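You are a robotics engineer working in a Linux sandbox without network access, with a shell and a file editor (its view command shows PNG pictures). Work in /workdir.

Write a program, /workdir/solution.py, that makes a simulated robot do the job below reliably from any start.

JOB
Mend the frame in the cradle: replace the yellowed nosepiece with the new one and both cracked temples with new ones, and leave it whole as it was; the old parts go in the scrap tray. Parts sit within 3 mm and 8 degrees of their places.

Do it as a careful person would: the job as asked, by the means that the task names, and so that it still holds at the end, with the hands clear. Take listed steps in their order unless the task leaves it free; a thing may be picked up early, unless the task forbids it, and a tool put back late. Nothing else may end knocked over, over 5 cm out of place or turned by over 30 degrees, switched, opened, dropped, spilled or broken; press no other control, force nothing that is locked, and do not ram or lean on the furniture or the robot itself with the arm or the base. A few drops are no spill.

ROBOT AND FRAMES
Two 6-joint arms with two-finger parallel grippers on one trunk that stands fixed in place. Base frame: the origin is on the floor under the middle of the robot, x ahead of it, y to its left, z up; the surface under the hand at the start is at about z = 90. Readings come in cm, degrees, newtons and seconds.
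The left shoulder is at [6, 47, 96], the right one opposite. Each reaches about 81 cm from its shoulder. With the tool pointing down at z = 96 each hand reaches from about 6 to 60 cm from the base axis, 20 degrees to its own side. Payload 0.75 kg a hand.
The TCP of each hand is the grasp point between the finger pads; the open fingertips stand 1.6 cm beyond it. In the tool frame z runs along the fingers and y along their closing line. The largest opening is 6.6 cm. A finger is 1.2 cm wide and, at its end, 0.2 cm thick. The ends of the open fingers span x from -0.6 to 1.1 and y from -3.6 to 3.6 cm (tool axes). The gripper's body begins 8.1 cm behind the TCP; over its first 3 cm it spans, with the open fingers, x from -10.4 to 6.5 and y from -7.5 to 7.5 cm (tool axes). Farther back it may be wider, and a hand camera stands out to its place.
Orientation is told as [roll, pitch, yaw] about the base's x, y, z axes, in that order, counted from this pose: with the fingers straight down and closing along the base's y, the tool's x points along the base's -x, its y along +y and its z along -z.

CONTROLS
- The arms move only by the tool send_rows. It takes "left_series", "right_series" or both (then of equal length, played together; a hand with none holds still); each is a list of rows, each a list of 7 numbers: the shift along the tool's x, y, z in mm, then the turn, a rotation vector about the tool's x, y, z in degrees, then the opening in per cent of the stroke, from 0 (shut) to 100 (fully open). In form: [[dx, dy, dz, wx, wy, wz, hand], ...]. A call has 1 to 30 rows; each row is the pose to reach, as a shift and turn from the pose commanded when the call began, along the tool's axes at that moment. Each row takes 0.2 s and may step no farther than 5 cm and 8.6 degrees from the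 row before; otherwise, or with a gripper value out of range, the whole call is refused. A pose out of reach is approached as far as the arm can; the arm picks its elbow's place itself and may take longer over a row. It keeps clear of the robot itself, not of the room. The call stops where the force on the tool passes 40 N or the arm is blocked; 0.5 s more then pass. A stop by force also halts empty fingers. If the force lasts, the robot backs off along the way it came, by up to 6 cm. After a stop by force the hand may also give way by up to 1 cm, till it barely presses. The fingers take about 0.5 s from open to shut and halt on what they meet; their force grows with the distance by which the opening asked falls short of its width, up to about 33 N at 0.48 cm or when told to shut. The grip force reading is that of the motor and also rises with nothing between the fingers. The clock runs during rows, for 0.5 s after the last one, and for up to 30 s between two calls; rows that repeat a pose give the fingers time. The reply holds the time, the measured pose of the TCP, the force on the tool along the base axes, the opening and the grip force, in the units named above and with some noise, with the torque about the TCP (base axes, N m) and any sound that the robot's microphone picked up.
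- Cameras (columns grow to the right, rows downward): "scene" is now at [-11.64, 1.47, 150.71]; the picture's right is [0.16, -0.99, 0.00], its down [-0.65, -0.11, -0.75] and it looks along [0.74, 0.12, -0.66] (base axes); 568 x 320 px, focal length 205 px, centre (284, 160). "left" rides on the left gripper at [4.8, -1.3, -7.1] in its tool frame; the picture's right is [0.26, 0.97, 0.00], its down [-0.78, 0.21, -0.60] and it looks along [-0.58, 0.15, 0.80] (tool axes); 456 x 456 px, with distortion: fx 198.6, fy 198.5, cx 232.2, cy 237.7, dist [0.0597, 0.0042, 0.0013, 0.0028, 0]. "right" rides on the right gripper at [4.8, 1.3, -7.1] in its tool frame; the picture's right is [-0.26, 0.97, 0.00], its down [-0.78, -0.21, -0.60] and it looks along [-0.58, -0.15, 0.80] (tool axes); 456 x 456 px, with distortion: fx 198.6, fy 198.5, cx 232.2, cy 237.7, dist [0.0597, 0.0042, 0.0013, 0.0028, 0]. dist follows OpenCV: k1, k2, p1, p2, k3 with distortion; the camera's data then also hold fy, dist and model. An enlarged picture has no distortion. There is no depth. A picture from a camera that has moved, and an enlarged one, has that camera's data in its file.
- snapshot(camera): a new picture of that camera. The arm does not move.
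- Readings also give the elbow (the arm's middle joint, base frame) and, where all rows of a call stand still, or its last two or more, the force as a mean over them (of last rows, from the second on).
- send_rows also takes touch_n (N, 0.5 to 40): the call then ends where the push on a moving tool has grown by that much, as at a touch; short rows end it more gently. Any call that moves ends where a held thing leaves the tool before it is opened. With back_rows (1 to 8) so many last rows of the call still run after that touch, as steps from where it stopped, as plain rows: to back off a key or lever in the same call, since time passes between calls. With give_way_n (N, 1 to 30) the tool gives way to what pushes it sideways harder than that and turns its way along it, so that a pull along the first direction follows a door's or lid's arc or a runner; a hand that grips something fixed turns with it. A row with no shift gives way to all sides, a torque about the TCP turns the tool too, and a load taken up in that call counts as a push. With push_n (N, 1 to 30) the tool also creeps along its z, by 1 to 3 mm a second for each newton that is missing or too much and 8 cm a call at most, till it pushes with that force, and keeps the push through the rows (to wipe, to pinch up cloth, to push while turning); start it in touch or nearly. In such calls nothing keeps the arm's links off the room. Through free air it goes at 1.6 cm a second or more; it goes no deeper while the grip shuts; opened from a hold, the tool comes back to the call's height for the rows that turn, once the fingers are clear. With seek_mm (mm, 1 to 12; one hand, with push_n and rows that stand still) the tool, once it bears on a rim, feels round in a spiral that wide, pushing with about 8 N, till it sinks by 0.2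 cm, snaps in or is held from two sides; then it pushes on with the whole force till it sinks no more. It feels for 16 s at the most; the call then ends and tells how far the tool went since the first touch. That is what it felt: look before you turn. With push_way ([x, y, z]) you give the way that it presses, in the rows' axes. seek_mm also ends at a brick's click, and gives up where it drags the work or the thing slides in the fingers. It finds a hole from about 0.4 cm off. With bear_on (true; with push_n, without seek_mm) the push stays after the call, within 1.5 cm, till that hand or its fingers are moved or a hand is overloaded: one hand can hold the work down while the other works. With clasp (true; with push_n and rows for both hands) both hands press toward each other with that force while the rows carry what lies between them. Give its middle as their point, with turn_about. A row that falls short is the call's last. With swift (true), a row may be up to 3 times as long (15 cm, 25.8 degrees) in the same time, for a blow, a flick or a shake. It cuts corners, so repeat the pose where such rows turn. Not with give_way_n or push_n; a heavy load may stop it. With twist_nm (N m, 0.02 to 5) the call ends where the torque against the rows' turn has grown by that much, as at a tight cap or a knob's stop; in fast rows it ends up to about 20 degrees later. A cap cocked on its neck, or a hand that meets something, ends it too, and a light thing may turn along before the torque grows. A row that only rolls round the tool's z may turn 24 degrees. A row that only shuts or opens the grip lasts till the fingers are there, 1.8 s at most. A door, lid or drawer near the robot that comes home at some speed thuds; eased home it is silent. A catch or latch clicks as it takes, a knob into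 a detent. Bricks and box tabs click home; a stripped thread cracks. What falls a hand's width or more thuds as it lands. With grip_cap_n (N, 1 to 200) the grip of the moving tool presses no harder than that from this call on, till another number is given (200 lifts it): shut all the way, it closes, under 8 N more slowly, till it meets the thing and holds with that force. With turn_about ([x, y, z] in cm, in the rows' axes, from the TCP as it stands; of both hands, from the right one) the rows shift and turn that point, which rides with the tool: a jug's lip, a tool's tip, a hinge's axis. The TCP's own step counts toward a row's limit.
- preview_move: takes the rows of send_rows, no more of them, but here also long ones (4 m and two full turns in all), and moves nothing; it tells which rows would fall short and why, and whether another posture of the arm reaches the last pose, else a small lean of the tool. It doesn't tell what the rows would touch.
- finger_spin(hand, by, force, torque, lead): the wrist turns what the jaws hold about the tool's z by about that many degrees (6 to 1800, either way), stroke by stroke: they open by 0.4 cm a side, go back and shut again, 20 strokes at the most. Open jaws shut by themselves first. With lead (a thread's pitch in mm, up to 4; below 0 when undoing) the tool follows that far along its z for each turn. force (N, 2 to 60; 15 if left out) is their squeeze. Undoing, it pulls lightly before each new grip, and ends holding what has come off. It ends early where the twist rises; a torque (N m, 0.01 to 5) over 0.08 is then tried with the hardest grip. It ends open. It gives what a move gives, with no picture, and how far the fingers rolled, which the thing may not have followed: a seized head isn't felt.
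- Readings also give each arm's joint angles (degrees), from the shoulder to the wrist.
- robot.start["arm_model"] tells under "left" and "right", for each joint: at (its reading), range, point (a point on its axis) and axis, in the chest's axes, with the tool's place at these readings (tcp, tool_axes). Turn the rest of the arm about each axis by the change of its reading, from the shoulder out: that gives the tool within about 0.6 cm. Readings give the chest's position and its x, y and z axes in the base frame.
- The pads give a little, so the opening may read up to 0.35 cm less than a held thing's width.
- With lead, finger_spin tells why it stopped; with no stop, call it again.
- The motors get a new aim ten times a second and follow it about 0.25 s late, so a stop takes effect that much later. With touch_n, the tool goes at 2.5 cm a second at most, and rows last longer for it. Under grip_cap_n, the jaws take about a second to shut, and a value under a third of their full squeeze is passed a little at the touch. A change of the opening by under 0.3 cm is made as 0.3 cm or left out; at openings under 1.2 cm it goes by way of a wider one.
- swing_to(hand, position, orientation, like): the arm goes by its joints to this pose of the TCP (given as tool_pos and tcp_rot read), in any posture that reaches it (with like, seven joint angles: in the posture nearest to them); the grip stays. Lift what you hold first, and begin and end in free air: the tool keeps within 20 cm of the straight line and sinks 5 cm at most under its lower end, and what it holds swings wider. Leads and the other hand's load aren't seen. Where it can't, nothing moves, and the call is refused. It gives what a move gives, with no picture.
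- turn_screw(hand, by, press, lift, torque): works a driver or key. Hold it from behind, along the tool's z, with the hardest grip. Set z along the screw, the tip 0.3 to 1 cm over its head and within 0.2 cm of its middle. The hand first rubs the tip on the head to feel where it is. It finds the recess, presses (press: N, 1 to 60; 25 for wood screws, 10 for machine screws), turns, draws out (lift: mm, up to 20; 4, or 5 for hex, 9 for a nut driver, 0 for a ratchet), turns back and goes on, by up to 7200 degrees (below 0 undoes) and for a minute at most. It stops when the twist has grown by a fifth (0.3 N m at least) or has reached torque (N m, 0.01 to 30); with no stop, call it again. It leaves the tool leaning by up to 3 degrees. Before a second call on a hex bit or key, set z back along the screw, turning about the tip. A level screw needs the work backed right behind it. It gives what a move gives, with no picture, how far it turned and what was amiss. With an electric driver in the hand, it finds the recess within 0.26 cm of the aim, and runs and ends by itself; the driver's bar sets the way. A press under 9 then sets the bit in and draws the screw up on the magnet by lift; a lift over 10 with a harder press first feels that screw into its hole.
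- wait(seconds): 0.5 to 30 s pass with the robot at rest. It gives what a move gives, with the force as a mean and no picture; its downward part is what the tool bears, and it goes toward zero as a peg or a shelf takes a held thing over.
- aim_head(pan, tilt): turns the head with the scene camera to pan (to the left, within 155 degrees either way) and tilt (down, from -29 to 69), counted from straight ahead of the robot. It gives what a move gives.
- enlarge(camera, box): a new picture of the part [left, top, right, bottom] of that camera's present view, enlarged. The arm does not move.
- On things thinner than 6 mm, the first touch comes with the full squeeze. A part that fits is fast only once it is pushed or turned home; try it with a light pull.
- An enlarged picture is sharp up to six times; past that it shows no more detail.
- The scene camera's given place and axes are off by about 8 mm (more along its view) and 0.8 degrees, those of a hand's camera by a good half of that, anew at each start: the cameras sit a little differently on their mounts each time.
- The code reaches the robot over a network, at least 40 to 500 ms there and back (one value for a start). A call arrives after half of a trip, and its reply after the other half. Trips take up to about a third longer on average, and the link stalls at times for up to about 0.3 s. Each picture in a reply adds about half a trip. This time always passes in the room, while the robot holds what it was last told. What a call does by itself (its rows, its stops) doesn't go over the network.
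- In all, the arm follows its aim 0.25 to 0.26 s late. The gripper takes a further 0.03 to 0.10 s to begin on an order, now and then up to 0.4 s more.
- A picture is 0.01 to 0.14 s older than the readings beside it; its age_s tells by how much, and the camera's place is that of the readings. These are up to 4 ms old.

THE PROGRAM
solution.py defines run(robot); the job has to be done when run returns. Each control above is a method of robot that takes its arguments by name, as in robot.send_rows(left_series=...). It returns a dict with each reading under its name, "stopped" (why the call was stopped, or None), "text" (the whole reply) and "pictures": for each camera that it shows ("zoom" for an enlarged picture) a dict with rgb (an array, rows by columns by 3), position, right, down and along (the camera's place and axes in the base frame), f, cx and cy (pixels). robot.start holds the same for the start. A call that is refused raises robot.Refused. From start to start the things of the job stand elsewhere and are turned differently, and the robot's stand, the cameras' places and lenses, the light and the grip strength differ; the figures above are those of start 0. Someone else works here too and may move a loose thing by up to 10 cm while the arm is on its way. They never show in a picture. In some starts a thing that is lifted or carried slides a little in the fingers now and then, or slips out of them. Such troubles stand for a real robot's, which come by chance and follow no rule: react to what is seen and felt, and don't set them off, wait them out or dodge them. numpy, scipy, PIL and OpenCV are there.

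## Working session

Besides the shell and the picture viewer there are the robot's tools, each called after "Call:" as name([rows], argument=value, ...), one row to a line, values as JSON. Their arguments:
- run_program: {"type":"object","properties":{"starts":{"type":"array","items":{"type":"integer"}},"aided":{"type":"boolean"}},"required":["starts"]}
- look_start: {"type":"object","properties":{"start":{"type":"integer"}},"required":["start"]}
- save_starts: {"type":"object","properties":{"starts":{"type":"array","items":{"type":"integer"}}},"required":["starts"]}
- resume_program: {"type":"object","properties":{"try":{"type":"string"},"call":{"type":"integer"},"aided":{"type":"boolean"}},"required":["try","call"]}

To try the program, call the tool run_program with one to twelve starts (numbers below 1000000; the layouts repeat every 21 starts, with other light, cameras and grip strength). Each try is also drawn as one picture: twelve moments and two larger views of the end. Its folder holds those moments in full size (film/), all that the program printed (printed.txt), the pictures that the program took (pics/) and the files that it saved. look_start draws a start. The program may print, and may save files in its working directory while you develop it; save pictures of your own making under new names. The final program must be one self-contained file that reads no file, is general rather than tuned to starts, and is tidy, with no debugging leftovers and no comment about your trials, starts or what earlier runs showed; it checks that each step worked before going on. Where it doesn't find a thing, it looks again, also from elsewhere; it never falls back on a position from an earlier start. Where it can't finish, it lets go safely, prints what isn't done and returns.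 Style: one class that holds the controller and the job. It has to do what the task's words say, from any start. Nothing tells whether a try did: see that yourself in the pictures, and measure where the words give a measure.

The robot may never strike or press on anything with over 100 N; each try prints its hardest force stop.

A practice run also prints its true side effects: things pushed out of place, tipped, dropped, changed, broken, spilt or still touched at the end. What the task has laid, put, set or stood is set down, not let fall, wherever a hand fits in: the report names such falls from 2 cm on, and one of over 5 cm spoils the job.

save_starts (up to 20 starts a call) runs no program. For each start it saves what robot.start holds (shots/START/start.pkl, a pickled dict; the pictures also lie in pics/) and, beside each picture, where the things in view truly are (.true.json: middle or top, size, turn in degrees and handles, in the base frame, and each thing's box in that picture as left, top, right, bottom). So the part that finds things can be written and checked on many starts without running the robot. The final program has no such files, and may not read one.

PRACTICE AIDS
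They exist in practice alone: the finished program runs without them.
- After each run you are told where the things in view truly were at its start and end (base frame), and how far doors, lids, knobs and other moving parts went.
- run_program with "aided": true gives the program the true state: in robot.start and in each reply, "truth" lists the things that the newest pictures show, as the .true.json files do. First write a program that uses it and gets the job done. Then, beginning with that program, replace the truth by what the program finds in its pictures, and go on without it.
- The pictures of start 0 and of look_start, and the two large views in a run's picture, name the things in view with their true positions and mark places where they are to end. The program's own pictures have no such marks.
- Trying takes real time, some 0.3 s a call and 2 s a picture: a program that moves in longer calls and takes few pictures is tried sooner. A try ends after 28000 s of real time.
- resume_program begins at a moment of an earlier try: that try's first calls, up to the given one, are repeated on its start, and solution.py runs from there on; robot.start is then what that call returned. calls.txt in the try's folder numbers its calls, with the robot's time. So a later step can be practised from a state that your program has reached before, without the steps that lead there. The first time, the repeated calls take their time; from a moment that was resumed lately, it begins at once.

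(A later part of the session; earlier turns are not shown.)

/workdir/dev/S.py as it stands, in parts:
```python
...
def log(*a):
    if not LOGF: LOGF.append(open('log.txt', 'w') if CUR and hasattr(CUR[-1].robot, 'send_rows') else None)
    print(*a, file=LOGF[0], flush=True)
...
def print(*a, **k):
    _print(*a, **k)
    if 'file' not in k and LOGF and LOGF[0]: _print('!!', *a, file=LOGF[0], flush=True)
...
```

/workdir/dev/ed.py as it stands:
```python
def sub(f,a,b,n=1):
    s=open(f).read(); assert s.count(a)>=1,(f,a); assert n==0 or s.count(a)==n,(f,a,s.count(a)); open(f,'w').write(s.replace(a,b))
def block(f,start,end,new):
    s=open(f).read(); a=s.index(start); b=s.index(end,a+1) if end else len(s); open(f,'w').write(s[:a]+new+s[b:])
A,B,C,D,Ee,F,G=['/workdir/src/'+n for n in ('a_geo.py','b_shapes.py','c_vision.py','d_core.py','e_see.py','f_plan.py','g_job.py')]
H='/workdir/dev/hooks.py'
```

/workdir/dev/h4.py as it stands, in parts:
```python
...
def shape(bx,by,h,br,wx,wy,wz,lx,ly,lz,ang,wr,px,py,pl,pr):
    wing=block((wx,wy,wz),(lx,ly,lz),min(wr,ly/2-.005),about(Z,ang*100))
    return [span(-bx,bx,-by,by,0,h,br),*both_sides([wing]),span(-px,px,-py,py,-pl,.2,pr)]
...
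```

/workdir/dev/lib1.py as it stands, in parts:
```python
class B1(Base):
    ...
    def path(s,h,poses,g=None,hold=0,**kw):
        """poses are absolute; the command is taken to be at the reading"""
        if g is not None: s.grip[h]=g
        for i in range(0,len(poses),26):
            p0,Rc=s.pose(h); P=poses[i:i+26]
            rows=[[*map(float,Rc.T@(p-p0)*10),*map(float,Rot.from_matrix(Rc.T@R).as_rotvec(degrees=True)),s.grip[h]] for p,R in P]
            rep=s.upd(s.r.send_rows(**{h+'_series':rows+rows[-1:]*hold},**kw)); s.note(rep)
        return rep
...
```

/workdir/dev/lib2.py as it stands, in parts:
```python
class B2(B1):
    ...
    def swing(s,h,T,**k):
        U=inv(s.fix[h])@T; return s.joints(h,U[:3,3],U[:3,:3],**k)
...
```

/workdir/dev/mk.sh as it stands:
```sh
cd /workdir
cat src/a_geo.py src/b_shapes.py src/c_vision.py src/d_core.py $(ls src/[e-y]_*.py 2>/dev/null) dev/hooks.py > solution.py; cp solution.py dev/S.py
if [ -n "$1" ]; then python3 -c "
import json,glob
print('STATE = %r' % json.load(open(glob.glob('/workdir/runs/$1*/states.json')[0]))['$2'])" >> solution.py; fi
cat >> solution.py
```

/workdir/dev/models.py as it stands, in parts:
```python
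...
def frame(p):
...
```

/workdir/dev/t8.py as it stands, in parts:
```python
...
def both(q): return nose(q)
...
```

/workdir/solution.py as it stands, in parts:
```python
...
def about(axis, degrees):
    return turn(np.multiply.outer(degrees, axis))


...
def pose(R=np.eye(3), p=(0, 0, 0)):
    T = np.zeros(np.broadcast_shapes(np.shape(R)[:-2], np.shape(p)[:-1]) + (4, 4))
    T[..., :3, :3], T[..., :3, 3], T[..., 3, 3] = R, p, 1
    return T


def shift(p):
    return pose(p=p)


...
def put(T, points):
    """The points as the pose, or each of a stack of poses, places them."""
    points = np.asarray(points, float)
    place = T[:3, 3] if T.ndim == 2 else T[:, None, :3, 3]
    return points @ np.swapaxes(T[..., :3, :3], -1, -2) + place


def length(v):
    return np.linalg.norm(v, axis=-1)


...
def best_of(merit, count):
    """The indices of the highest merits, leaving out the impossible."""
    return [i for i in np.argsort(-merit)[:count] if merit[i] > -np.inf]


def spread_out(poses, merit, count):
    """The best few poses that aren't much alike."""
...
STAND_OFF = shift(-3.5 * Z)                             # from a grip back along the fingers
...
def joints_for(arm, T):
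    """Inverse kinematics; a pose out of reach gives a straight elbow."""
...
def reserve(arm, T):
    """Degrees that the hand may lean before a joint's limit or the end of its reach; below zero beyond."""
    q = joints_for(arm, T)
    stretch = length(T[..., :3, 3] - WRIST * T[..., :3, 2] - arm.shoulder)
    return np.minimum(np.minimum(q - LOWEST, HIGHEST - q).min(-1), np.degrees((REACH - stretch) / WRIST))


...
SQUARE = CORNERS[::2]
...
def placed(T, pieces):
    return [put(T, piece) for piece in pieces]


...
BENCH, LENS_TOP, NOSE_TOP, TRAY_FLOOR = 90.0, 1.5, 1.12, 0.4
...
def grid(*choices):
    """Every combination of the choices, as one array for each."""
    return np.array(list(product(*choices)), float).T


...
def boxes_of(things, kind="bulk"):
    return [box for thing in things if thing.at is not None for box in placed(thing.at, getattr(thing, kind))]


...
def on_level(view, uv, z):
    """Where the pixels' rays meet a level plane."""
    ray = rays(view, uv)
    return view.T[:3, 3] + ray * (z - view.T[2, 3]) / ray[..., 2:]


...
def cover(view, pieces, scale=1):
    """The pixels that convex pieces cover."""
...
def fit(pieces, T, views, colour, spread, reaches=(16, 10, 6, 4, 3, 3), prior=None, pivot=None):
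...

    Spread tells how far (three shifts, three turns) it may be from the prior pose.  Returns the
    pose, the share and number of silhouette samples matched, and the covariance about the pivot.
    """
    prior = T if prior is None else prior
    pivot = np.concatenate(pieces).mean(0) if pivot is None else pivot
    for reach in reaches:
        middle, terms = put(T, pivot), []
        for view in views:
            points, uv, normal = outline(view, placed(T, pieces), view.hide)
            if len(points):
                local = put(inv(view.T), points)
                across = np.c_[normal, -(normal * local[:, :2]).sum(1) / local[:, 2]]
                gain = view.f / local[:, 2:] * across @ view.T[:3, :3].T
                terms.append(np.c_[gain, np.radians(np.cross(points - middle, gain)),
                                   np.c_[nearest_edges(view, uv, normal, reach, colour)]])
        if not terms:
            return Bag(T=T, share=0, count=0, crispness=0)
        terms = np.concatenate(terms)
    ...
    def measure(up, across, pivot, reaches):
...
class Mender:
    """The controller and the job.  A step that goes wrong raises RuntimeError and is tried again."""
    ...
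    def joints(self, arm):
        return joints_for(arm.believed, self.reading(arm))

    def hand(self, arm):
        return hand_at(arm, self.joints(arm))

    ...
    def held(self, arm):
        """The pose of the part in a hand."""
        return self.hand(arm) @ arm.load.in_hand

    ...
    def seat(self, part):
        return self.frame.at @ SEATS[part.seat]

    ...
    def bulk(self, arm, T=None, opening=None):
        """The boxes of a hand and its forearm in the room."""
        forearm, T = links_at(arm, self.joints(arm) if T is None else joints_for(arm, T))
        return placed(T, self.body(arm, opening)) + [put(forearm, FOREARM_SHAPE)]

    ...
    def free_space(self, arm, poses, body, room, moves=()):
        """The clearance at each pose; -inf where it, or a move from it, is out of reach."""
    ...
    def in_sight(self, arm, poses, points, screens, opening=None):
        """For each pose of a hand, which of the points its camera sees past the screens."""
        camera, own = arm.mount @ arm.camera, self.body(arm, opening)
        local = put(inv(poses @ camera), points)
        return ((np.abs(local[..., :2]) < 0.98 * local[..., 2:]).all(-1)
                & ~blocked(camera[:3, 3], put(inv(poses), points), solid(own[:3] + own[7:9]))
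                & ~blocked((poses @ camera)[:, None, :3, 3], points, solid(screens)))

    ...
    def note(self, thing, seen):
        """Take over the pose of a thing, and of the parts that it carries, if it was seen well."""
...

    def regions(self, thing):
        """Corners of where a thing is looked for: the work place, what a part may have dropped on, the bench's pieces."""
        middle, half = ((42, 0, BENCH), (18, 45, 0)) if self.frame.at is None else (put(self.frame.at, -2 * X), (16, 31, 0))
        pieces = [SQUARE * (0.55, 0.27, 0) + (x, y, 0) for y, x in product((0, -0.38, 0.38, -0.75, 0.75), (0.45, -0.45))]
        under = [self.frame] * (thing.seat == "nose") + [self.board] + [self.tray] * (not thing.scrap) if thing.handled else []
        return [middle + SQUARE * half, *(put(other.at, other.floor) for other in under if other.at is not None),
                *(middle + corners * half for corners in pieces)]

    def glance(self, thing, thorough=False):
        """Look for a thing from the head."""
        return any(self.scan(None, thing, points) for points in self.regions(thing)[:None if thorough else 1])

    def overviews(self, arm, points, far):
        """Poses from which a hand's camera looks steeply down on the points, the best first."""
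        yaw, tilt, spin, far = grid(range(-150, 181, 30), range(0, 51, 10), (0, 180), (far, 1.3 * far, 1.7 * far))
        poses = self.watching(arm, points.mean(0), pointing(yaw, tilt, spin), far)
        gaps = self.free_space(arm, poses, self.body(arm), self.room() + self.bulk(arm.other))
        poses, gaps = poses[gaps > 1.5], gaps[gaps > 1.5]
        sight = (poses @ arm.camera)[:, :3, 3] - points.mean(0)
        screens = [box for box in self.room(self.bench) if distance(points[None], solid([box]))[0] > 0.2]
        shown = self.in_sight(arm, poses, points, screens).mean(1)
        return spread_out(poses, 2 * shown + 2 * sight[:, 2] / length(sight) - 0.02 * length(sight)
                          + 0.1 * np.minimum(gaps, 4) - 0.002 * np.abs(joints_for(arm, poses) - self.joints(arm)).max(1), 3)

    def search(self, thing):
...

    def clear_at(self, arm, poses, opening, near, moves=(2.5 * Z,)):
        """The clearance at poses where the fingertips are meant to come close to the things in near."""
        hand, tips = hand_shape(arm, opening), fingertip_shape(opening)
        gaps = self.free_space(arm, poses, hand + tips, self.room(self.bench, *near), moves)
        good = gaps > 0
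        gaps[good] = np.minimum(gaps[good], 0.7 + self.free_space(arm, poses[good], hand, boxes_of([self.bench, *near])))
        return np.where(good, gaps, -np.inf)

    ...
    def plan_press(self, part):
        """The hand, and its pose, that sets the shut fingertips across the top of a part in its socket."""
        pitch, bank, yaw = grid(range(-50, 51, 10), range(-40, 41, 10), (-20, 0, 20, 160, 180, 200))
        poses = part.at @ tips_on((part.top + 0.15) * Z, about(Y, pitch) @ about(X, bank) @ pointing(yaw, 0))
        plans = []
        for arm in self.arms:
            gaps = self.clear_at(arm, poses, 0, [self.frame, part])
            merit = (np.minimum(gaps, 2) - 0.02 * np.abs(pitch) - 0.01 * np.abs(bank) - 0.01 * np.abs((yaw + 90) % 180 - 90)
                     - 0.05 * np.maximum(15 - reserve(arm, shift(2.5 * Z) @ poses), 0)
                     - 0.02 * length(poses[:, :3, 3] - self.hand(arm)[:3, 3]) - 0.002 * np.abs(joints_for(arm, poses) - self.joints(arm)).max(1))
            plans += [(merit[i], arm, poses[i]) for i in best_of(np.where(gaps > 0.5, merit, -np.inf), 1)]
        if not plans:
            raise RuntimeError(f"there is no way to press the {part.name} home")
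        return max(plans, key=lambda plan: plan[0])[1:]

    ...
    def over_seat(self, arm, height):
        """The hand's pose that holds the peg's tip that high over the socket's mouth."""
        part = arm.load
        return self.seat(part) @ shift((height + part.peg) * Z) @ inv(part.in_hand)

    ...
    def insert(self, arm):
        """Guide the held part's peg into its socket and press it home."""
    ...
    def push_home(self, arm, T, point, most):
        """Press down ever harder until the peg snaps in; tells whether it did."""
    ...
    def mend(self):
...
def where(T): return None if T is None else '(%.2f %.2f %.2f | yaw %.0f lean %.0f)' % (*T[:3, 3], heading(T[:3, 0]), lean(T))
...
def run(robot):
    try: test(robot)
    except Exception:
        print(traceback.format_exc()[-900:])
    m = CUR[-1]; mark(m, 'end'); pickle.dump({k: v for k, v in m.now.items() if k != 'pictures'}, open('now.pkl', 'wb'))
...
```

```bash
cd /workdir; awk 'length>118{print FILENAME":"FNR": "$0}' src/*.py; grep -n "#DEV" src/*.py | cut -c1-90; python3 -c "import pyflakes" 2>&1; python3 - <<'E'
import ast,re,glob
src=''.join(open(f).read() for f in sorted(glob.glob('src/*.py')))
src='\n'.join(l for l in src.split('\n') if not l.endswith('#DEV'))
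t=ast.parse(src)
names=[n.name for n in ast.walk(t) if isinstance(n,ast.FunctionDef)]+[x.id for n in t.body if isinstance(n,ast.Assign) for g in n.targets for x in ast.walk(g) if isinstance(x,ast.Name)]
print('used once:',[n for n in names if len(re.findall(r'\b'+n+r'\b',src))<2])
for f in ast.walk(t):
    if isinstance(f,ast.FunctionDef):
        loads={n.id for n in ast.walk(f) if isinstance(n,ast.Name) and isinstance(n.ctx,ast.Load)}
        st={n.id for n in ast.walk(f) if isinstance(n,ast.Name) and isinstance(n.ctx,ast.Store)}|{a.arg for a in f.args.args}
        if st-loads-{'_'}: print(f.name,st-loads-{'_'})
E
```

```text
src/c_vision.py:161:     field = np.pad(cv2.resize(field, tuple(np.round(view.size * scale).astype(int)), interpolation=cv2.INTER_AREA), border)
src/c_vision.py:241:         shank, peg = (cover(view, [put(T, np.c_[piece[:, :2], np.clip(piece[:, 2], above_mouth, 1)])]) for piece in part.shape[::2])
src/c_vision.py:267:         fits += [measure(*slid, (24, 14, 8, 5)) for slid in grid(np.arange(-0.8, 1.3, 0.4), (-0.35, 0, 0.35), (-14, 0, 14)).T]
src/c_vision.py:289:     narrow = int(2.8 * view.f / length(on_level(view, view.size / 2, BENCH) - view.T[:3, 3])) if colour == "black" else 1
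src/e_see.py:187:         """Corners of where a thing is looked for: the work place, what a part may have dropped on, the bench's pieces."""
src/e_see.py:188:         middle, half = ((42, 0, BENCH), (18, 45, 0)) if self.frame.at is None else (put(self.frame.at, -2 * X), (16, 31, 0))
src/e_see.py:189:         pieces = [SQUARE * (0.55, 0.27, 0) + (x, y, 0) for y, x in product((0, -0.38, 0.38, -0.75, 0.75), (0.45, -0.45))]
src/e_see.py:190:         under = [self.frame] * (thing.seat == "nose") + [self.board] + [self.tray] * (not thing.scrap) if thing.handled else []
src/e_see.py:208:                           + 0.1 * np.minimum(gaps, 4) - 0.002 * np.abs(joints_for(arm, poses) - self.joints(arm)).max(1), 3)
src/e_see.py:287:             if all(thing.at is not None or self.glance(thing, thorough=True) for thing in (self.frame, self.board, self.tray)):
src/f_plan.py:9:         gaps[good] = np.minimum(gaps[good], 0.7 + self.free_space(arm, poses[good], hand, boxes_of([self.bench, *near])))
src/f_plan.py:23:         merit[which] = np.where(gaps > 0.3, np.minimum(gaps, 2) - 0.04 * np.maximum(15 - reserve(arm, poses), 0), -np.inf)
src/f_plan.py:28:         return [box for U in (T, shift(3 * Z) @ T, shift(6 * Z) @ T, T @ STAND_OFF) for box in self.bulk(arm, U, part.opening)]
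src/f_plan.py:54:         merit = (np.minimum(gaps, 2) + 2 * np.minimum(gaps - 1.1, 0) - lever - 0.008 * tilt - on_nose * np.where(flat, 0.7, 2.5)
src/f_plan.py:114:         shown = np.min([self.in_sight(arm, shift(up * Z) @ poses, points, boxes_of([self.clutter, *self.parts]), 1).mean(1)
src/f_plan.py:142:                         plans += [Bag(arm=arm, grip=i, spot=spot, score=onward + both[i] - 3.3) for i in best_of(both, 1)]
src/f_plan.py:160:             merit = (np.minimum(gaps, 2) - 0.02 * np.abs(pitch) - 0.01 * np.abs(bank) - 0.01 * np.abs((yaw + 90) % 180 - 90)
src/f_plan.py:162:                      - 0.02 * length(poses[:, :3, 3] - self.hand(arm)[:3, 3]) - 0.002 * np.abs(joints_for(arm, poses) - self.joints(arm)).max(1))
src/f_plan.py:182:         return spread_out(poses, np.minimum(frame_seen, 0.7) + part_seen.mean(1) + 0.5 * part_seen[:, 0] + 1.5 * across
src/g_job.py:215:         T = shift((self.seat(part) - self.held(arm))[:3, 3]) @ self.hand(arm) if part.top else self.over_seat(arm, -part.peg)
src/d_core.py:157:        self.misses = []  #DEV
src/d_core.py:161:            self.misses.append(length(lever[:2] @ (change * WRIST_JOINTS
src/e_see.py:256:            self.area = pixel * (mask(view, part.colour) * cover(view, re
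src/e_see.py:275:        self.astray = seen.share, length(put(seen.T, self.frame.marks) - 
src/g_job.py:38:            self.iou = np.minimum(before, after).sum() / (np.maximum(befor
src/g_job.py:157:        self.views, self.seen = views, seen  #DEV
src/g_job.py:298:                if not isinstance(trouble, RuntimeError): print(traceback
Traceback (most recent call last):
  File "<string>", line 1, in <module>
    import pyflakes
ModuleNotFoundError: No module named 'pyflakes'
used once: ['__init__', 'mend']
gaps {'self'}
between {'self'}
watching {'self'}
```

```bash
cd /workdir; for r in 055_start199 055_start183 053_start189 053_start182; do echo $r; grep "note.*new nosepiece" runs/$r/log.txt | head -4 | cut -c1-100; done; python3 - <<'E'
import glob,re,numpy as np
for d in sorted(glob.glob('/workdir/runs/05[235]*')+glob.glob('/workdir/runs/04[78]*')):
    L=open(d+'/log.txt').read()
    for n in ('spares board','scrap tray'):
        P=np.array([[float(a),float(b)] for a,b in re.findall(r'note \d+ '+n+r' True \S+ \d+ \((\S+) (\S+)',L)])
        if np.ptp(P,axis=0).max()>3: print(d[-12:],n,P[0],P[-1])
E
```

```text
055_start199
  note 15 new nosepiece True 0.96 60 (28.64 -1.11 90.51 | yaw 75 lean 20)
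  note 176 new nosepiece True 0.81 162 (28.54 -1.14 90.68 | yaw 74 lean 20)
  note 179 new nosepiece True 0.76 211 (28.29 -1.01 90.51 | yaw 75 lean 20)
055_start183
  note 15 new nosepiece True 1.00 46 (47.71 -11.47 90.51 | yaw 161 lean 20)
  note 181 new nosepiece True 0.85 147 (48.13 -11.40 90.58 | yaw 162 lean 20)
  note 183 new nosepiece True 0.73 219 (48.11 -11.45 90.61 | yaw 162 lean 21)
  note 201 new nosepiece True 0.75 150 (31.46 -4.85 90.62 | yaw 1 lean 20)
053_start189
  note 15 new nosepiece True 1.00 30 (46.97 -24.58 90.51 | yaw 170 lean 20)
  note 169 new nosepiece True 0.84 157 (47.26 -25.49 90.47 | yaw 170 lean 20)
  note 172 new nosepiece True 0.83 227 (47.06 -25.58 90.45 | yaw 170 lean 20)
  note 189 new nosepiece True 0.82 156 (31.43 -1.08 90.42 | yaw 1 lean 20)
053_start182
  note 15 new nosepiece True 0.93 50 (29.96 1.19 90.51 | yaw 3 lean 20)
  note 172 new nosepiece True 0.83 158 (30.11 1.28 90.37 | yaw 4 lean 20)
  note 174 new nosepiece True 0.76 211 (30.09 1.28 90.39 | yaw 4 lean 21)
```

```bash
cd /workdir; cat > /tmp/e4.py <<'E'
import sys; sys.path.insert(0,'dev')
from ed import *
sub(C,'''    field = np.pad(cv2.resize(field, tuple(np.round(view.size * scale).astype(int)), interpolation=cv2.INTER_AREA), border)
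''','''    field = cv2.resize(field, tuple(np.round(view.size * scale).astype(int)), interpolation=cv2.INTER_AREA)
    field = np.pad(field, border)
''')
sub(C,'''    for view in views:
        shank, peg = (cover(view, [put(T, np.c_[piece[:, :2], np.clip(piece[:, 2], above_mouth, 1)])]) for piece in part.shape[::2])
''','''    ends = placed(T, [np.c_[piece[:, :2], np.clip(piece[:, 2], above_mouth, 1)] for piece in part.shape[::2]])
    for view in views:
        shank, peg = (cover(view, [end]) for end in ends)
''')
sub(C,'''        fits += [measure(*slid, (24, 14, 8, 5)) for slid in grid(np.arange(-0.8, 1.3, 0.4), (-0.35, 0, 0.35), (-14, 0, 14)).T]
''','''        slides = product(np.arange(-0.8, 1.3, 0.4), (-0.35, 0, 0.35), (-14, 0, 14))
        fits += [measure(*slid, (24, 14, 8, 5)) for slid in slides]
''')
sub(C,'''    narrow = int(2.8 * view.f / length(on_level(view, view.size / 2, BENCH) - view.T[:3, 3])) if colour == "black" else 1
''','''    cm = view.f / length(on_level(view, view.size / 2, BENCH) - view.T[:3, 3])
    narrow = int(2.8 * cm) if colour == "black" else 1
''')
block(Ee,'    def regions(self, thing):','    def glance(self','''    def regions(self, thing):
        """Where a thing is looked for: the whole work place, what a part may have dropped on, then piece by piece."""
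        if self.frame.at is None:
            middle, half = (42, 0, BENCH), (18, 45, 0)
        else:
            middle, half = put(self.frame.at, -2 * X), (16, 31, 0)
        under = []
        if thing.handled:
            under = [self.frame] * (thing.seat == "nose") + [self.board] + [self.tray] * (not thing.scrap)
        pieces = [SQUARE * (0.55, 0.27, 0) + (x, y, 0) for y in (0, -0.38, 0.38, -0.75, 0.75) for x in (0.45, -0.45)]
        return [middle + SQUARE * half, *(put(other.at, other.floor) for other in under if other.at is not None),
                *(middle + corners * half for corners in pieces)]

''')
sub(Ee,'''        return spread_out(poses, 2 * shown + 2 * sight[:, 2] / length(sight) - 0.02 * length(sight)
                          + 0.1 * np.minimum(gaps, 4) - 0.002 * np.abs(joints_for(arm, poses) - self.joints(arm)).max(1), 3)
''','''        merit = (2 * shown + 2 * sight[:, 2] / length(sight) - 0.02 * length(sight)
                 + 0.1 * np.minimum(gaps, 4) - 0.002 * self.swing(arm, poses))
        return spread_out(poses, merit, 3)
''')
sub(Ee,'''            if all(thing.at is not None or self.glance(thing, thorough=True) for thing in (self.frame, self.board, self.tray)):
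''','''            if all(thing.at is not None or self.glance(thing, thorough=True)
                   for thing in (self.frame, self.board, self.tray)):
''')
sub(F,'''    def clear_at(self''','''    def swing(self, arm, poses):
        """How far the joint that moves most has to go to each pose."""
        return np.abs(joints_for(arm, poses) - self.joints(arm)).max(1)

    def clear_at(self''')
sub(F,'''        gaps[good] = np.minimum(gaps[good], 0.7 + self.free_space(arm, poses[good], hand, boxes_of([self.bench, *near])))
''','''        close = self.free_space(arm, poses[good], hand, boxes_of([self.bench, *near]))
        gaps[good] = np.minimum(gaps[good], close + 0.7)
''')
sub(F,'''        merit[which] = np.where(gaps > 0.3, np.minimum(gaps, 2) - 0.04 * np.maximum(15 - reserve(arm, poses), 0), -np.inf)
''','''        strain = 0.04 * np.maximum(15 - reserve(arm, poses), 0)
        merit[which] = np.where(gaps > 0.3, np.minimum(gaps, 2) - strain, -np.inf)
''')
sub(F,'''        return [box for U in (T, shift(3 * Z) @ T, shift(6 * Z) @ T, T @ STAND_OFF) for box in self.bulk(arm, U, part.opening)]
''','''        poses = T, shift(3 * Z) @ T, shift(6 * Z) @ T, T @ STAND_OFF
        return [box for U in poses for box in self.bulk(arm, U, part.opening)]
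''')
sub(F,'''        merit = (np.minimum(gaps, 2) + 2 * np.minimum(gaps - 1.1, 0) - lever - 0.008 * tilt - on_nose * np.where(flat, 0.7, 2.5)
                 - 0.05 * np.maximum(12 - reserve(arm, poses), 0))
''','''        merit = (np.minimum(gaps, 2) + 2 * np.minimum(gaps - 1.1, 0) - lever - 0.008 * tilt
                 - on_nose * np.where(flat, 0.7, 2.5) - 0.05 * np.maximum(12 - reserve(arm, poses), 0))
''')
sub(F,'''        shown = np.min([self.in_sight(arm, shift(up * Z) @ poses, points, boxes_of([self.clutter, *self.parts]), 1).mean(1)
                        for up in (0, 3)], 0)
''','''        screens = boxes_of([self.clutter, *self.parts])
        shown = np.min([self.in_sight(arm, shift(up * Z) @ poses, points, screens, 1).mean(1) for up in (0, 3)], 0)
''')
sub(F,'''                        plans += [Bag(arm=arm, grip=i, spot=spot, score=onward + both[i] - 3.3) for i in best_of(both, 1)]
''','''                        plans += [Bag(arm=arm, grip=i, spot=spot, score=onward + both[i] - 3.3)
                                  for i in best_of(both, 1)]
''')
sub(F,'''            merit = (np.minimum(gaps, 2) - 0.02 * np.abs(pitch) - 0.01 * np.abs(bank) - 0.01 * np.abs((yaw + 90) % 180 - 90)
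                     - 0.05 * np.maximum(15 - reserve(arm, shift(2.5 * Z) @ poses), 0)
                     - 0.02 * length(poses[:, :3, 3] - self.hand(arm)[:3, 3]) - 0.002 * np.abs(joints_for(arm, poses) - self.joints(arm)).max(1))
''','''            merit = (np.minimum(gaps, 2) - askew - 0.05 * np.maximum(15 - reserve(arm, shift(2.5 * Z) @ poses), 0)
                     - 0.02 * length(poses[:, :3, 3] - self.hand(arm)[:3, 3]) - 0.002 * self.swing(arm, poses))
''')
sub(F,'''        plans = []
        for arm in self.arms:
            gaps = self.clear_at(arm, poses, 0, [self.frame, part])
''','''        askew = 0.02 * np.abs(pitch) + 0.01 * np.abs(bank) + 0.01 * np.abs((yaw + 90) % 180 - 90)
        plans = []
        for arm in self.arms:
            gaps = self.clear_at(arm, poses, 0, [self.frame, part])
''')
sub(F,'''        return spread_out(poses, np.minimum(frame_seen, 0.7) + part_seen.mean(1) + 0.5 * part_seen[:, 0] + 1.5 * across
                          + 0.1 * np.minimum(gaps, 3.5) - 0.03 * length(theirs), 4)
''','''        merit = (np.minimum(frame_seen, 0.7) + part_seen.mean(1) + 0.5 * part_seen[:, 0] + 1.5 * across
                 + 0.1 * np.minimum(gaps, 3.5) - 0.03 * length(theirs))
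        return spread_out(poses, merit, 4)
''')
sub(G,'''        T = shift((self.seat(part) - self.held(arm))[:3, 3]) @ self.hand(arm) if part.top else self.over_seat(arm, -part.peg)
        home = self.push_home(arm, T, part.in_hand[:3, 3], 6 if part.top else 30)
        if not home and not part.top:
            raise RuntimeError(f"the {part.name} didn't snap home")
''','''        if part.top:        # it would tip over in the fingers, so it is only started and pressed on its top later
            T = shift((self.seat(part) - self.held(arm))[:3, 3]) @ self.hand(arm)
            home = self.push_home(arm, T, part.in_hand[:3, 3], 6)
        else:
            home = self.push_home(arm, self.over_seat(arm, -part.peg), part.in_hand[:3, 3], 30)
            if not home:
                raise RuntimeError(f"the {part.name} didn't snap home")
''')
E
python3 /tmp/e4.py; awk 'length>120{print FILENAME":"FNR": "$0}' src/*.py
cat > dev/final.sh <<'E'
cd /workdir
cat src/[a-g]_*.py | grep -v '#DEV$' > solution.py
printf '\n\ndef run(robot):\n    Mender(robot).mend()\n' >> solution.py
python3 -c "import solution" && wc -l solution.py
E
cat > dev/t_moved.py <<'E'
def test(robot):
    m = Mender(robot); done = set(); rng = np.random.default_rng(int(abs(robot.start['left_tool_pos'][0]) * 100))
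    def move(t, v):
        if t.name in done or t.at is None: return
        done.add(t.name); c = put(t.at, t.marks.mean(0)) * (1, 1, 0)
        m.note(t, Bag(share=1, count=99, T=shift(c + (*v, 0)) @ pose(about(Z, rng.uniform(-15, 15))) @ shift(-c) @ t.at)); print('FAKE', t.name, v)
    _discard, _inspect = m.discard, m.inspect
    def discard(arm): move(m.tray, (rng.uniform(-5, 3), -rng.uniform(3, 5) if rng.random() < .5 else rng.uniform(5, 8))); _discard(arm)
    def inspect(arm, t):
        r = _inspect(arm, t)
        if r and t is m.board: move(t, (rng.uniform(-6, 6), -rng.uniform(3, 7)))
        if r and t is m.new[0]: move(t, (-6 * np.sign(t.at[0, 3] - 39), rng.uniform(-6, 6)) if abs(t.at[1, 3] - m.frame.at[1, 3] + 5) > 15 else (0, rng.choice((-7, 7))))
        return r
    m.discard, m.inspect = discard, inspect
    m.mend()
E
bash dev/mk.sh < dev/t_moved.py; python3 -c "import solution"
```

```text
(no output)
```

Call:
run_program(starts=[201,202,203,206])

```text
start 201: the program ran to its end; ended at 614 s after 382 calls; force stops 0; side effects: none; picture: runs/056_start201/film.png
truly, at the start (base frame, cm): glasses front middle [45.0, -6.0, 91.8], turned -90.0 degrees; new nosepiece middle [35.0, -13.7, 90.6], turned -80.0 degrees; new temple middle [45.6, -22.7, 97.9], turned -78.0 degrees; new temple middle [46.6, -27.4, 97.9], turned -78.0 degrees; cracked temple middle [44.9, 0.4, 98.9], turned -90.0 degrees; cracked temple middle [44.9, -12.3, 98.9], turned -90.0 degrees; scrap tray top [44.5, 12.5, 90.4], turned -90.0 degrees; scrap tray middle [44.5, 12.5, 91.7], turned -90.0 degrees; optical screwdriver middle [59.7, 12.4, 90.5], turned -84.0 degrees; spares board middle [42.6, -25.7, 91.7], turned -78.0 degrees;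 right bench top drawer middle [46.6, -7.0, 77.3], slid to -0.0 (shut 0.0, open 29.0)
truly, at the end (base frame, cm): glasses front middle [45.0, -5.9, 91.8], turned -90.0 degrees; new nosepiece middle [45.1, -5.9, 92.6], turned -90.0 degrees; new temple middle [44.9, 0.4, 98.9], turned -90.0 degrees; new temple middle [44.8, -12.3, 98.9], turned -91.0 degrees; yellowed nosepiece middle [40.6, 10.7, 91.4], turned 178.0 degrees; cracked temple middle [44.6, 11.7, 90.6], turned 117.0 degrees; cracked temple middle [44.4, 14.4, 90.9], turned -140.0 degrees; scrap tray top [44.4, 12.4, 90.4], turned -90.0 degrees; spares board middle [44.2, -26.5, 91.7], turned -66.0 degrees; scrap tray middle [44.4, 12.4, 91.7], turned -90.0 degrees; black glasses case lid middle [62.0, 31.0, 94.6], turned to -0.0 degrees (shut 0.0, open 105.0); glasses middle [59.0, 52.4, 92.1], turned -84.0 degrees
truly, parts that move: right bench top drawer slides from 0 (shut) to 290 (open) mm: -0 at the start, -0 to -0 on the way, -0 at the end; black glasses case lid turns from 0 (shut) to 105 (open) degrees: -0 at the start, -0 to -0 on the way, -0 at the end; frame warmer mode dial turns from 0 (shut) to 100 (open) degrees: 0 at the start, 0 to 0 on the way, 0 at the end; blue round glasses left temple turns from 85 (shut) to 0 (open) degrees: 0 at the start, 0 to 0 on the way, 0 at the end; right bench third drawer slides from 0 (shut) to 290 (open) mm: 0 at the start, 0 to 0 on the way, 0 at the end; nose pad pliers arm turns from 0 (shut) to 25 (open) degrees: -0 at the start, -0 to -0 on the way, -0 at the end; blue round glasses right temple turns from 85 (shut) to 0 (open) degrees: 0 at the start, 0 to 0 on the way, 0 at the end
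FAKE scrap tray (-1.951332186256324, -4.9600595830566325)
FAKE new nosepiece (0, np.int64(-7))
FAKE spares board (4.588218665588537, -4.983970960484518)

start 202: the program ran to its end; ended at 669 s after 389 calls; force stops 0; side effects: none; picture: runs/056_start202/film.png
truly, at the start (base frame, cm): glasses front middle [40.0, -1.0, 91.8], turned -90.0 degrees; new nosepiece middle [28.6, -4.8, 90.6], turned 22.0 degrees; new temple middle [44.5, -14.2, 97.9], turned -70.0 degrees; new temple middle [46.2, -18.7, 97.9], turned -70.0 degrees; cracked temple middle [39.9, 5.3, 98.9], turned -90.0 degrees; cracked temple middle [39.9, -7.4, 98.9], turned -90.0 degrees; scrap tray top [39.5, 17.5, 90.4], turned -90.0 degrees; scrap tray middle [39.5, 17.5, 91.7], turned -90.0 degrees; optical screwdriver middle [54.7, 17.4, 90.5], turned -84.0 degrees; spares board middle [42.0, -17.7, 91.7], turned -70.0 degrees; right bench top drawer middle [41.6, -2.0, 77.3], slid to -0.0 (shut 0.0, open 29.0); black glasses case lid middle [57.0, 36.0, 94.6], turned to -0.0 degrees (shut 0.0, open 105.0); glasses case middle [57.0, 36.0, 91.4], turned -90.0 degrees; nose pad pliers middle [64.7, 8.1, 90.5], turned 80.0 degrees
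truly, at the end (base frame, cm): glasses front middle [39.9, -1.1, 91.8], turned -90.0 degrees; new nosepiece middle [40.1, -1.1, 92.6], turned -91.0 degrees; new temple middle [39.8, 5.3, 98.9], turned -90.0 degrees; new temple middle [39.8, -7.5, 98.9], turned -88.0 degrees; cracked temple middle [39.8, 17.2, 90.6], turned -118.0 degrees; cracked temple middle [39.3, 17.1, 91.1], turned -116.0 degrees; scrap tray top [39.5, 17.5, 90.4], turned -90.0 degrees; scrap tray middle [39.5, 17.5, 91.7], turned -90.0 degrees; spares board middle [42.4, -18.1, 91.7], turned -66.0 degrees; black glasses case lid middle [57.0, 36.0, 94.6], turned to -0.0 degrees (shut 0.0, open 105.0); glasses case middle [57.0, 36.0, 91.4], turned -90.0 degrees; glasses middle [54.0, 57.4, 92.1], turned -84.0 degrees; optical screwdriver middle [54.7, 17.4, 90.5], turned -84.0 degrees
truly, parts that move: right bench top drawer slides from 0 (shut) to 290 (open) mm: -0 at the start, -0 to -0 on the way, -0 at the end; black glasses case lid turns from 0 (shut) to 105 (open) degrees: -0 at the start, -0 to -0 on the way, -0 at the end; blue round glasses left temple turns from 85 (shut) to 0 (open) degrees: 0 at the start, 0 to 0 on the way, 0 at the end; right bench third drawer slides from 0 (shut) to 290 (open) mm: 0 at the start, 0 to 0 on the way, 0 at the end; nose pad pliers arm turns from 0 (shut) to 25 (open) degrees: -0 at the start, -0 to -0 on the way, -0 at the end; blue round glasses right temple turns from 85 (shut) to 0 (open) degrees: 0 at the start, 0 to 0 on the way, 0 at the end; frame warmer mode dial turns from 0 (shut) to 100 (open) degrees: 0 at the start, 0 to 0 on the way, 0 at the end
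FAKE scrap tray (2.249949076497045, 6.724884058838318)
FAKE new nosepiece (0, np.int64(7))
FAKE spares board (5.772527999703934, -5.306542778631872)

start 203: the program ran to its end; ended at 549 s after 390 calls; force stops 0; side effects: none; picture: runs/056_start203/film.png
truly, at the start (base frame, cm): glasses front middle [40.0, 19.0, 91.8], turned -90.0 degrees; new nosepiece middle [29.4, -0.3, 90.6], turned -87.0 degrees; new temple middle [44.0, 5.0, 97.9], turned -76.0 degrees; new temple middle [45.1, 0.4, 97.9], turned -76.0 degrees; yellowed nosepiece middle [40.2, 19.0, 92.6], turned -90.0 degrees; cracked temple middle [39.9, 25.4, 98.9], turned -90.0 degrees; cracked temple middle [39.9, 12.7, 98.9], turned -90.0 degrees; scrap tray top [39.5, 37.5, 90.4], turned -90.0 degrees; scrap tray middle [39.5, 37.5, 91.7], turned -90.0 degrees; optical screwdriver middle [54.7, 37.4, 90.5], turned -84.0 degrees; black glasses case lid middle [57.0, 56.0, 94.6], turned to -0.0 degrees (shut 0.0, open 105.0); glasses case middle [57.0, 56.0, 91.4], turned -90.0 degrees; nose pad pliers middle [64.7, 28.1, 90.5], turned 80.0 degrees; nose pad pliers arm middle [66.7, 27.4, 90.5], turned to -0.0 degrees (shut 0.0, open 25.0); right bench top drawer middle [41.6, 18.0, 77.3], slid to -0.0 (shut 0.0, open 29.0); frame warmer mode dial middle [73.8, 51.0, 95.8], turned to 0.0 degrees (shut 0.0, open 100.0)
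truly, at the end (base frame, cm): glasses front middle [40.0, 19.1, 91.8], turned -91.0 degrees; new nosepiece middle [40.1, 19.1, 92.6], turned -91.0 degrees; new temple middle [40.0, 25.4, 98.9], turned -90.0 degrees; new temple middle [39.7, 12.7, 98.9], turned -90.0 degrees; yellowed nosepiece middle [39.2, 36.3, 91.4], turned 179.0 degrees; cracked temple middle [39.3, 37.0, 90.6], turned -97.0 degrees; cracked temple middle [39.7, 39.8, 90.9], turned -106.0 degrees; scrap tray top [39.5, 37.5, 90.4], turned -90.0 degrees; scrap tray middle [39.5, 37.5, 91.7], turned -90.0 degrees; optical screwdriver middle [54.7, 37.4, 90.5], turned -84.0 degrees; black glasses case lid middle [57.0, 56.0, 94.6], turned to -0.0 degrees (shut 0.0, open 105.0)
truly, parts that move: black glasses case lid turns from 0 (shut) to 105 (open) degrees: -0 at the start, -0 to -0 on the way, -0 at the end; nose pad pliers arm turns from 0 (shut) to 25 (open) degrees: -0 at the start, -0 to -0 on the way, -0 at the end; right bench top drawer slides from 0 (shut) to 290 (open) mm: -0 at the start, -0 to -0 on the way, -0 at the end; frame warmer mode dial turns from 0 (shut) to 100 (open) degrees: 0 at the start, 0 to 0 on the way, 0 at the end; blue round glasses left temple turns from 85 (shut) to 0 (open) degrees: 0 at the start, 0 to 0 on the way, 0 at the end; right bench third drawer slides from 0 (shut) to 290 (open) mm: 0 at the start, 0 to 0 on the way, 0 at the end; blue round glasses right temple turns from 85 (shut) to 0 (open) degrees: 0 at the start, 0 to 0 on the way, 0 at the end
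FAKE scrap tray (-3.0426821169956177, 5.4999684137192455)
FAKE new nosepiece (0, np.int64(-7))
FAKE spares board (-3.2965943117982284, -5.840813930124772)
there is no way to take the new right temple

start 206: the program ran to its end; ended at 652 s after 333 calls; force stops 0; side effects: none; picture: runs/056_start206/film.png
truly, at the start (base frame, cm): glasses front middle [40.0, 14.0, 91.8], turned -90.0 degrees; new temple middle [41.3, -5.8, 97.9], turned -89.0 degrees; new temple middle [41.4, -10.6, 97.9], turned -89.0 degrees; yellowed nosepiece middle [40.2, 14.0, 92.6], turned -90.0 degrees; cracked temple middle [39.9, 20.4, 98.9], turned -90.0 degrees; cracked temple middle [39.9, 7.7, 98.9], turned -90.0 degrees; scrap tray top [39.5, 32.5, 90.4], turned -90.0 degrees; scrap tray middle [39.5, 32.5, 91.7], turned -90.0 degrees; optical screwdriver middle [54.7, 32.4, 90.5], turned -84.0 degrees; black glasses case lid middle [57.0, 51.0, 94.6], turned to -0.0 degrees (shut 0.0, open 105.0); glasses case middle [57.0, 51.0, 91.4], turned -90.0 degrees; nose pad pliers middle [64.7, 23.1, 90.5], turned 80.0 degrees; nose pad pliers arm middle [66.7, 22.4, 90.5], turned to -0.0 degrees (shut 0.0, open 25.0); right bench top drawer middle [41.6, 13.0, 77.3], slid to -0.0 (shut 0.0, open 29.0); blue round glasses left temple middle [55.4, 0.5, 92.9], turned to 0.0 degrees (shut 85.0, open 0.0); frame warmer mode dial middle [73.8, 46.0, 95.8], turned to 0.0 degrees (shut 0.0, open 100.0)
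truly, at the end (base frame, cm): glasses front middle [40.0, 14.0, 91.8], turned -90.0 degrees; new nosepiece middle [46.0, 4.2, 90.6], turned -70.0 degrees; new temple middle [39.9, 20.3, 98.9], turned -89.0 degrees; new temple middle [39.9, 7.6, 98.9], turned -90.0 degrees; yellowed nosepiece middle [39.5, 33.6, 91.4], turned -6.0 degrees; cracked temple middle [39.4, 32.8, 90.6], turned 83.0 degrees; cracked temple middle [38.6, 30.1, 90.9], turned 75.0 degrees; scrap tray top [39.4, 32.2, 90.4], turned -90.0 degrees; scrap tray middle [39.4, 32.2, 91.7], turned -90.0 degrees; optical screwdriver middle [54.7, 32.4, 90.5], turned -84.0 degrees; black glasses case lid middle [57.0, 51.0, 94.6], turned to -0.0 degrees (shut 0.0, open 105.0); spares board middle [37.5, -8.2, 91.7], turned -89.0 degrees; glasses case middle [57.0, 51.0, 91.4], turned -90.0 degrees
truly, parts that move: black glasses case lid turns from 0 (shut) to 105 (open) degrees: -0 at the start, -0 to -0 on the way, -0 at the end; nose pad pliers arm turns from 0 (shut) to 25 (open) degrees: -0 at the start, -0 to -0 on the way, -0 at the end; right bench top drawer slides from 0 (shut) to 290 (open) mm: -0 at the start, -0 to -0 on the way, -0 at the end; blue round glasses left temple turns from 85 (shut) to 0 (open) degrees: 0 at the start, 0 to 0 on the way, 0 at the end; frame warmer mode dial turns from 0 (shut) to 100 (open) degrees: 0 at the start, 0 to 0 on the way, 0 at the end; right bench third drawer slides from 0 (shut) to 290 (open) mm: 0 at the start, 0 to 0 on the way, 0 at the end; blue round glasses right temple turns from 85 (shut) to 0 (open) degrees: 0 at the start, 0 to 0 on the way, 0 at the end
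FAKE scrap tray (2.436829632587953, -4.966455803801161)
FAKE new nosepiece (0, np.int64(-7))
there is no way to take the new nosepiece
there is no way to take the new nosepiece
there is no way to take the new nosepiece
there is no way to take the new nosepiece
FAKE spares board (-5.099366683547771, -6.048422878944857)
Not done: the new nosepiece isn't fitted.
```

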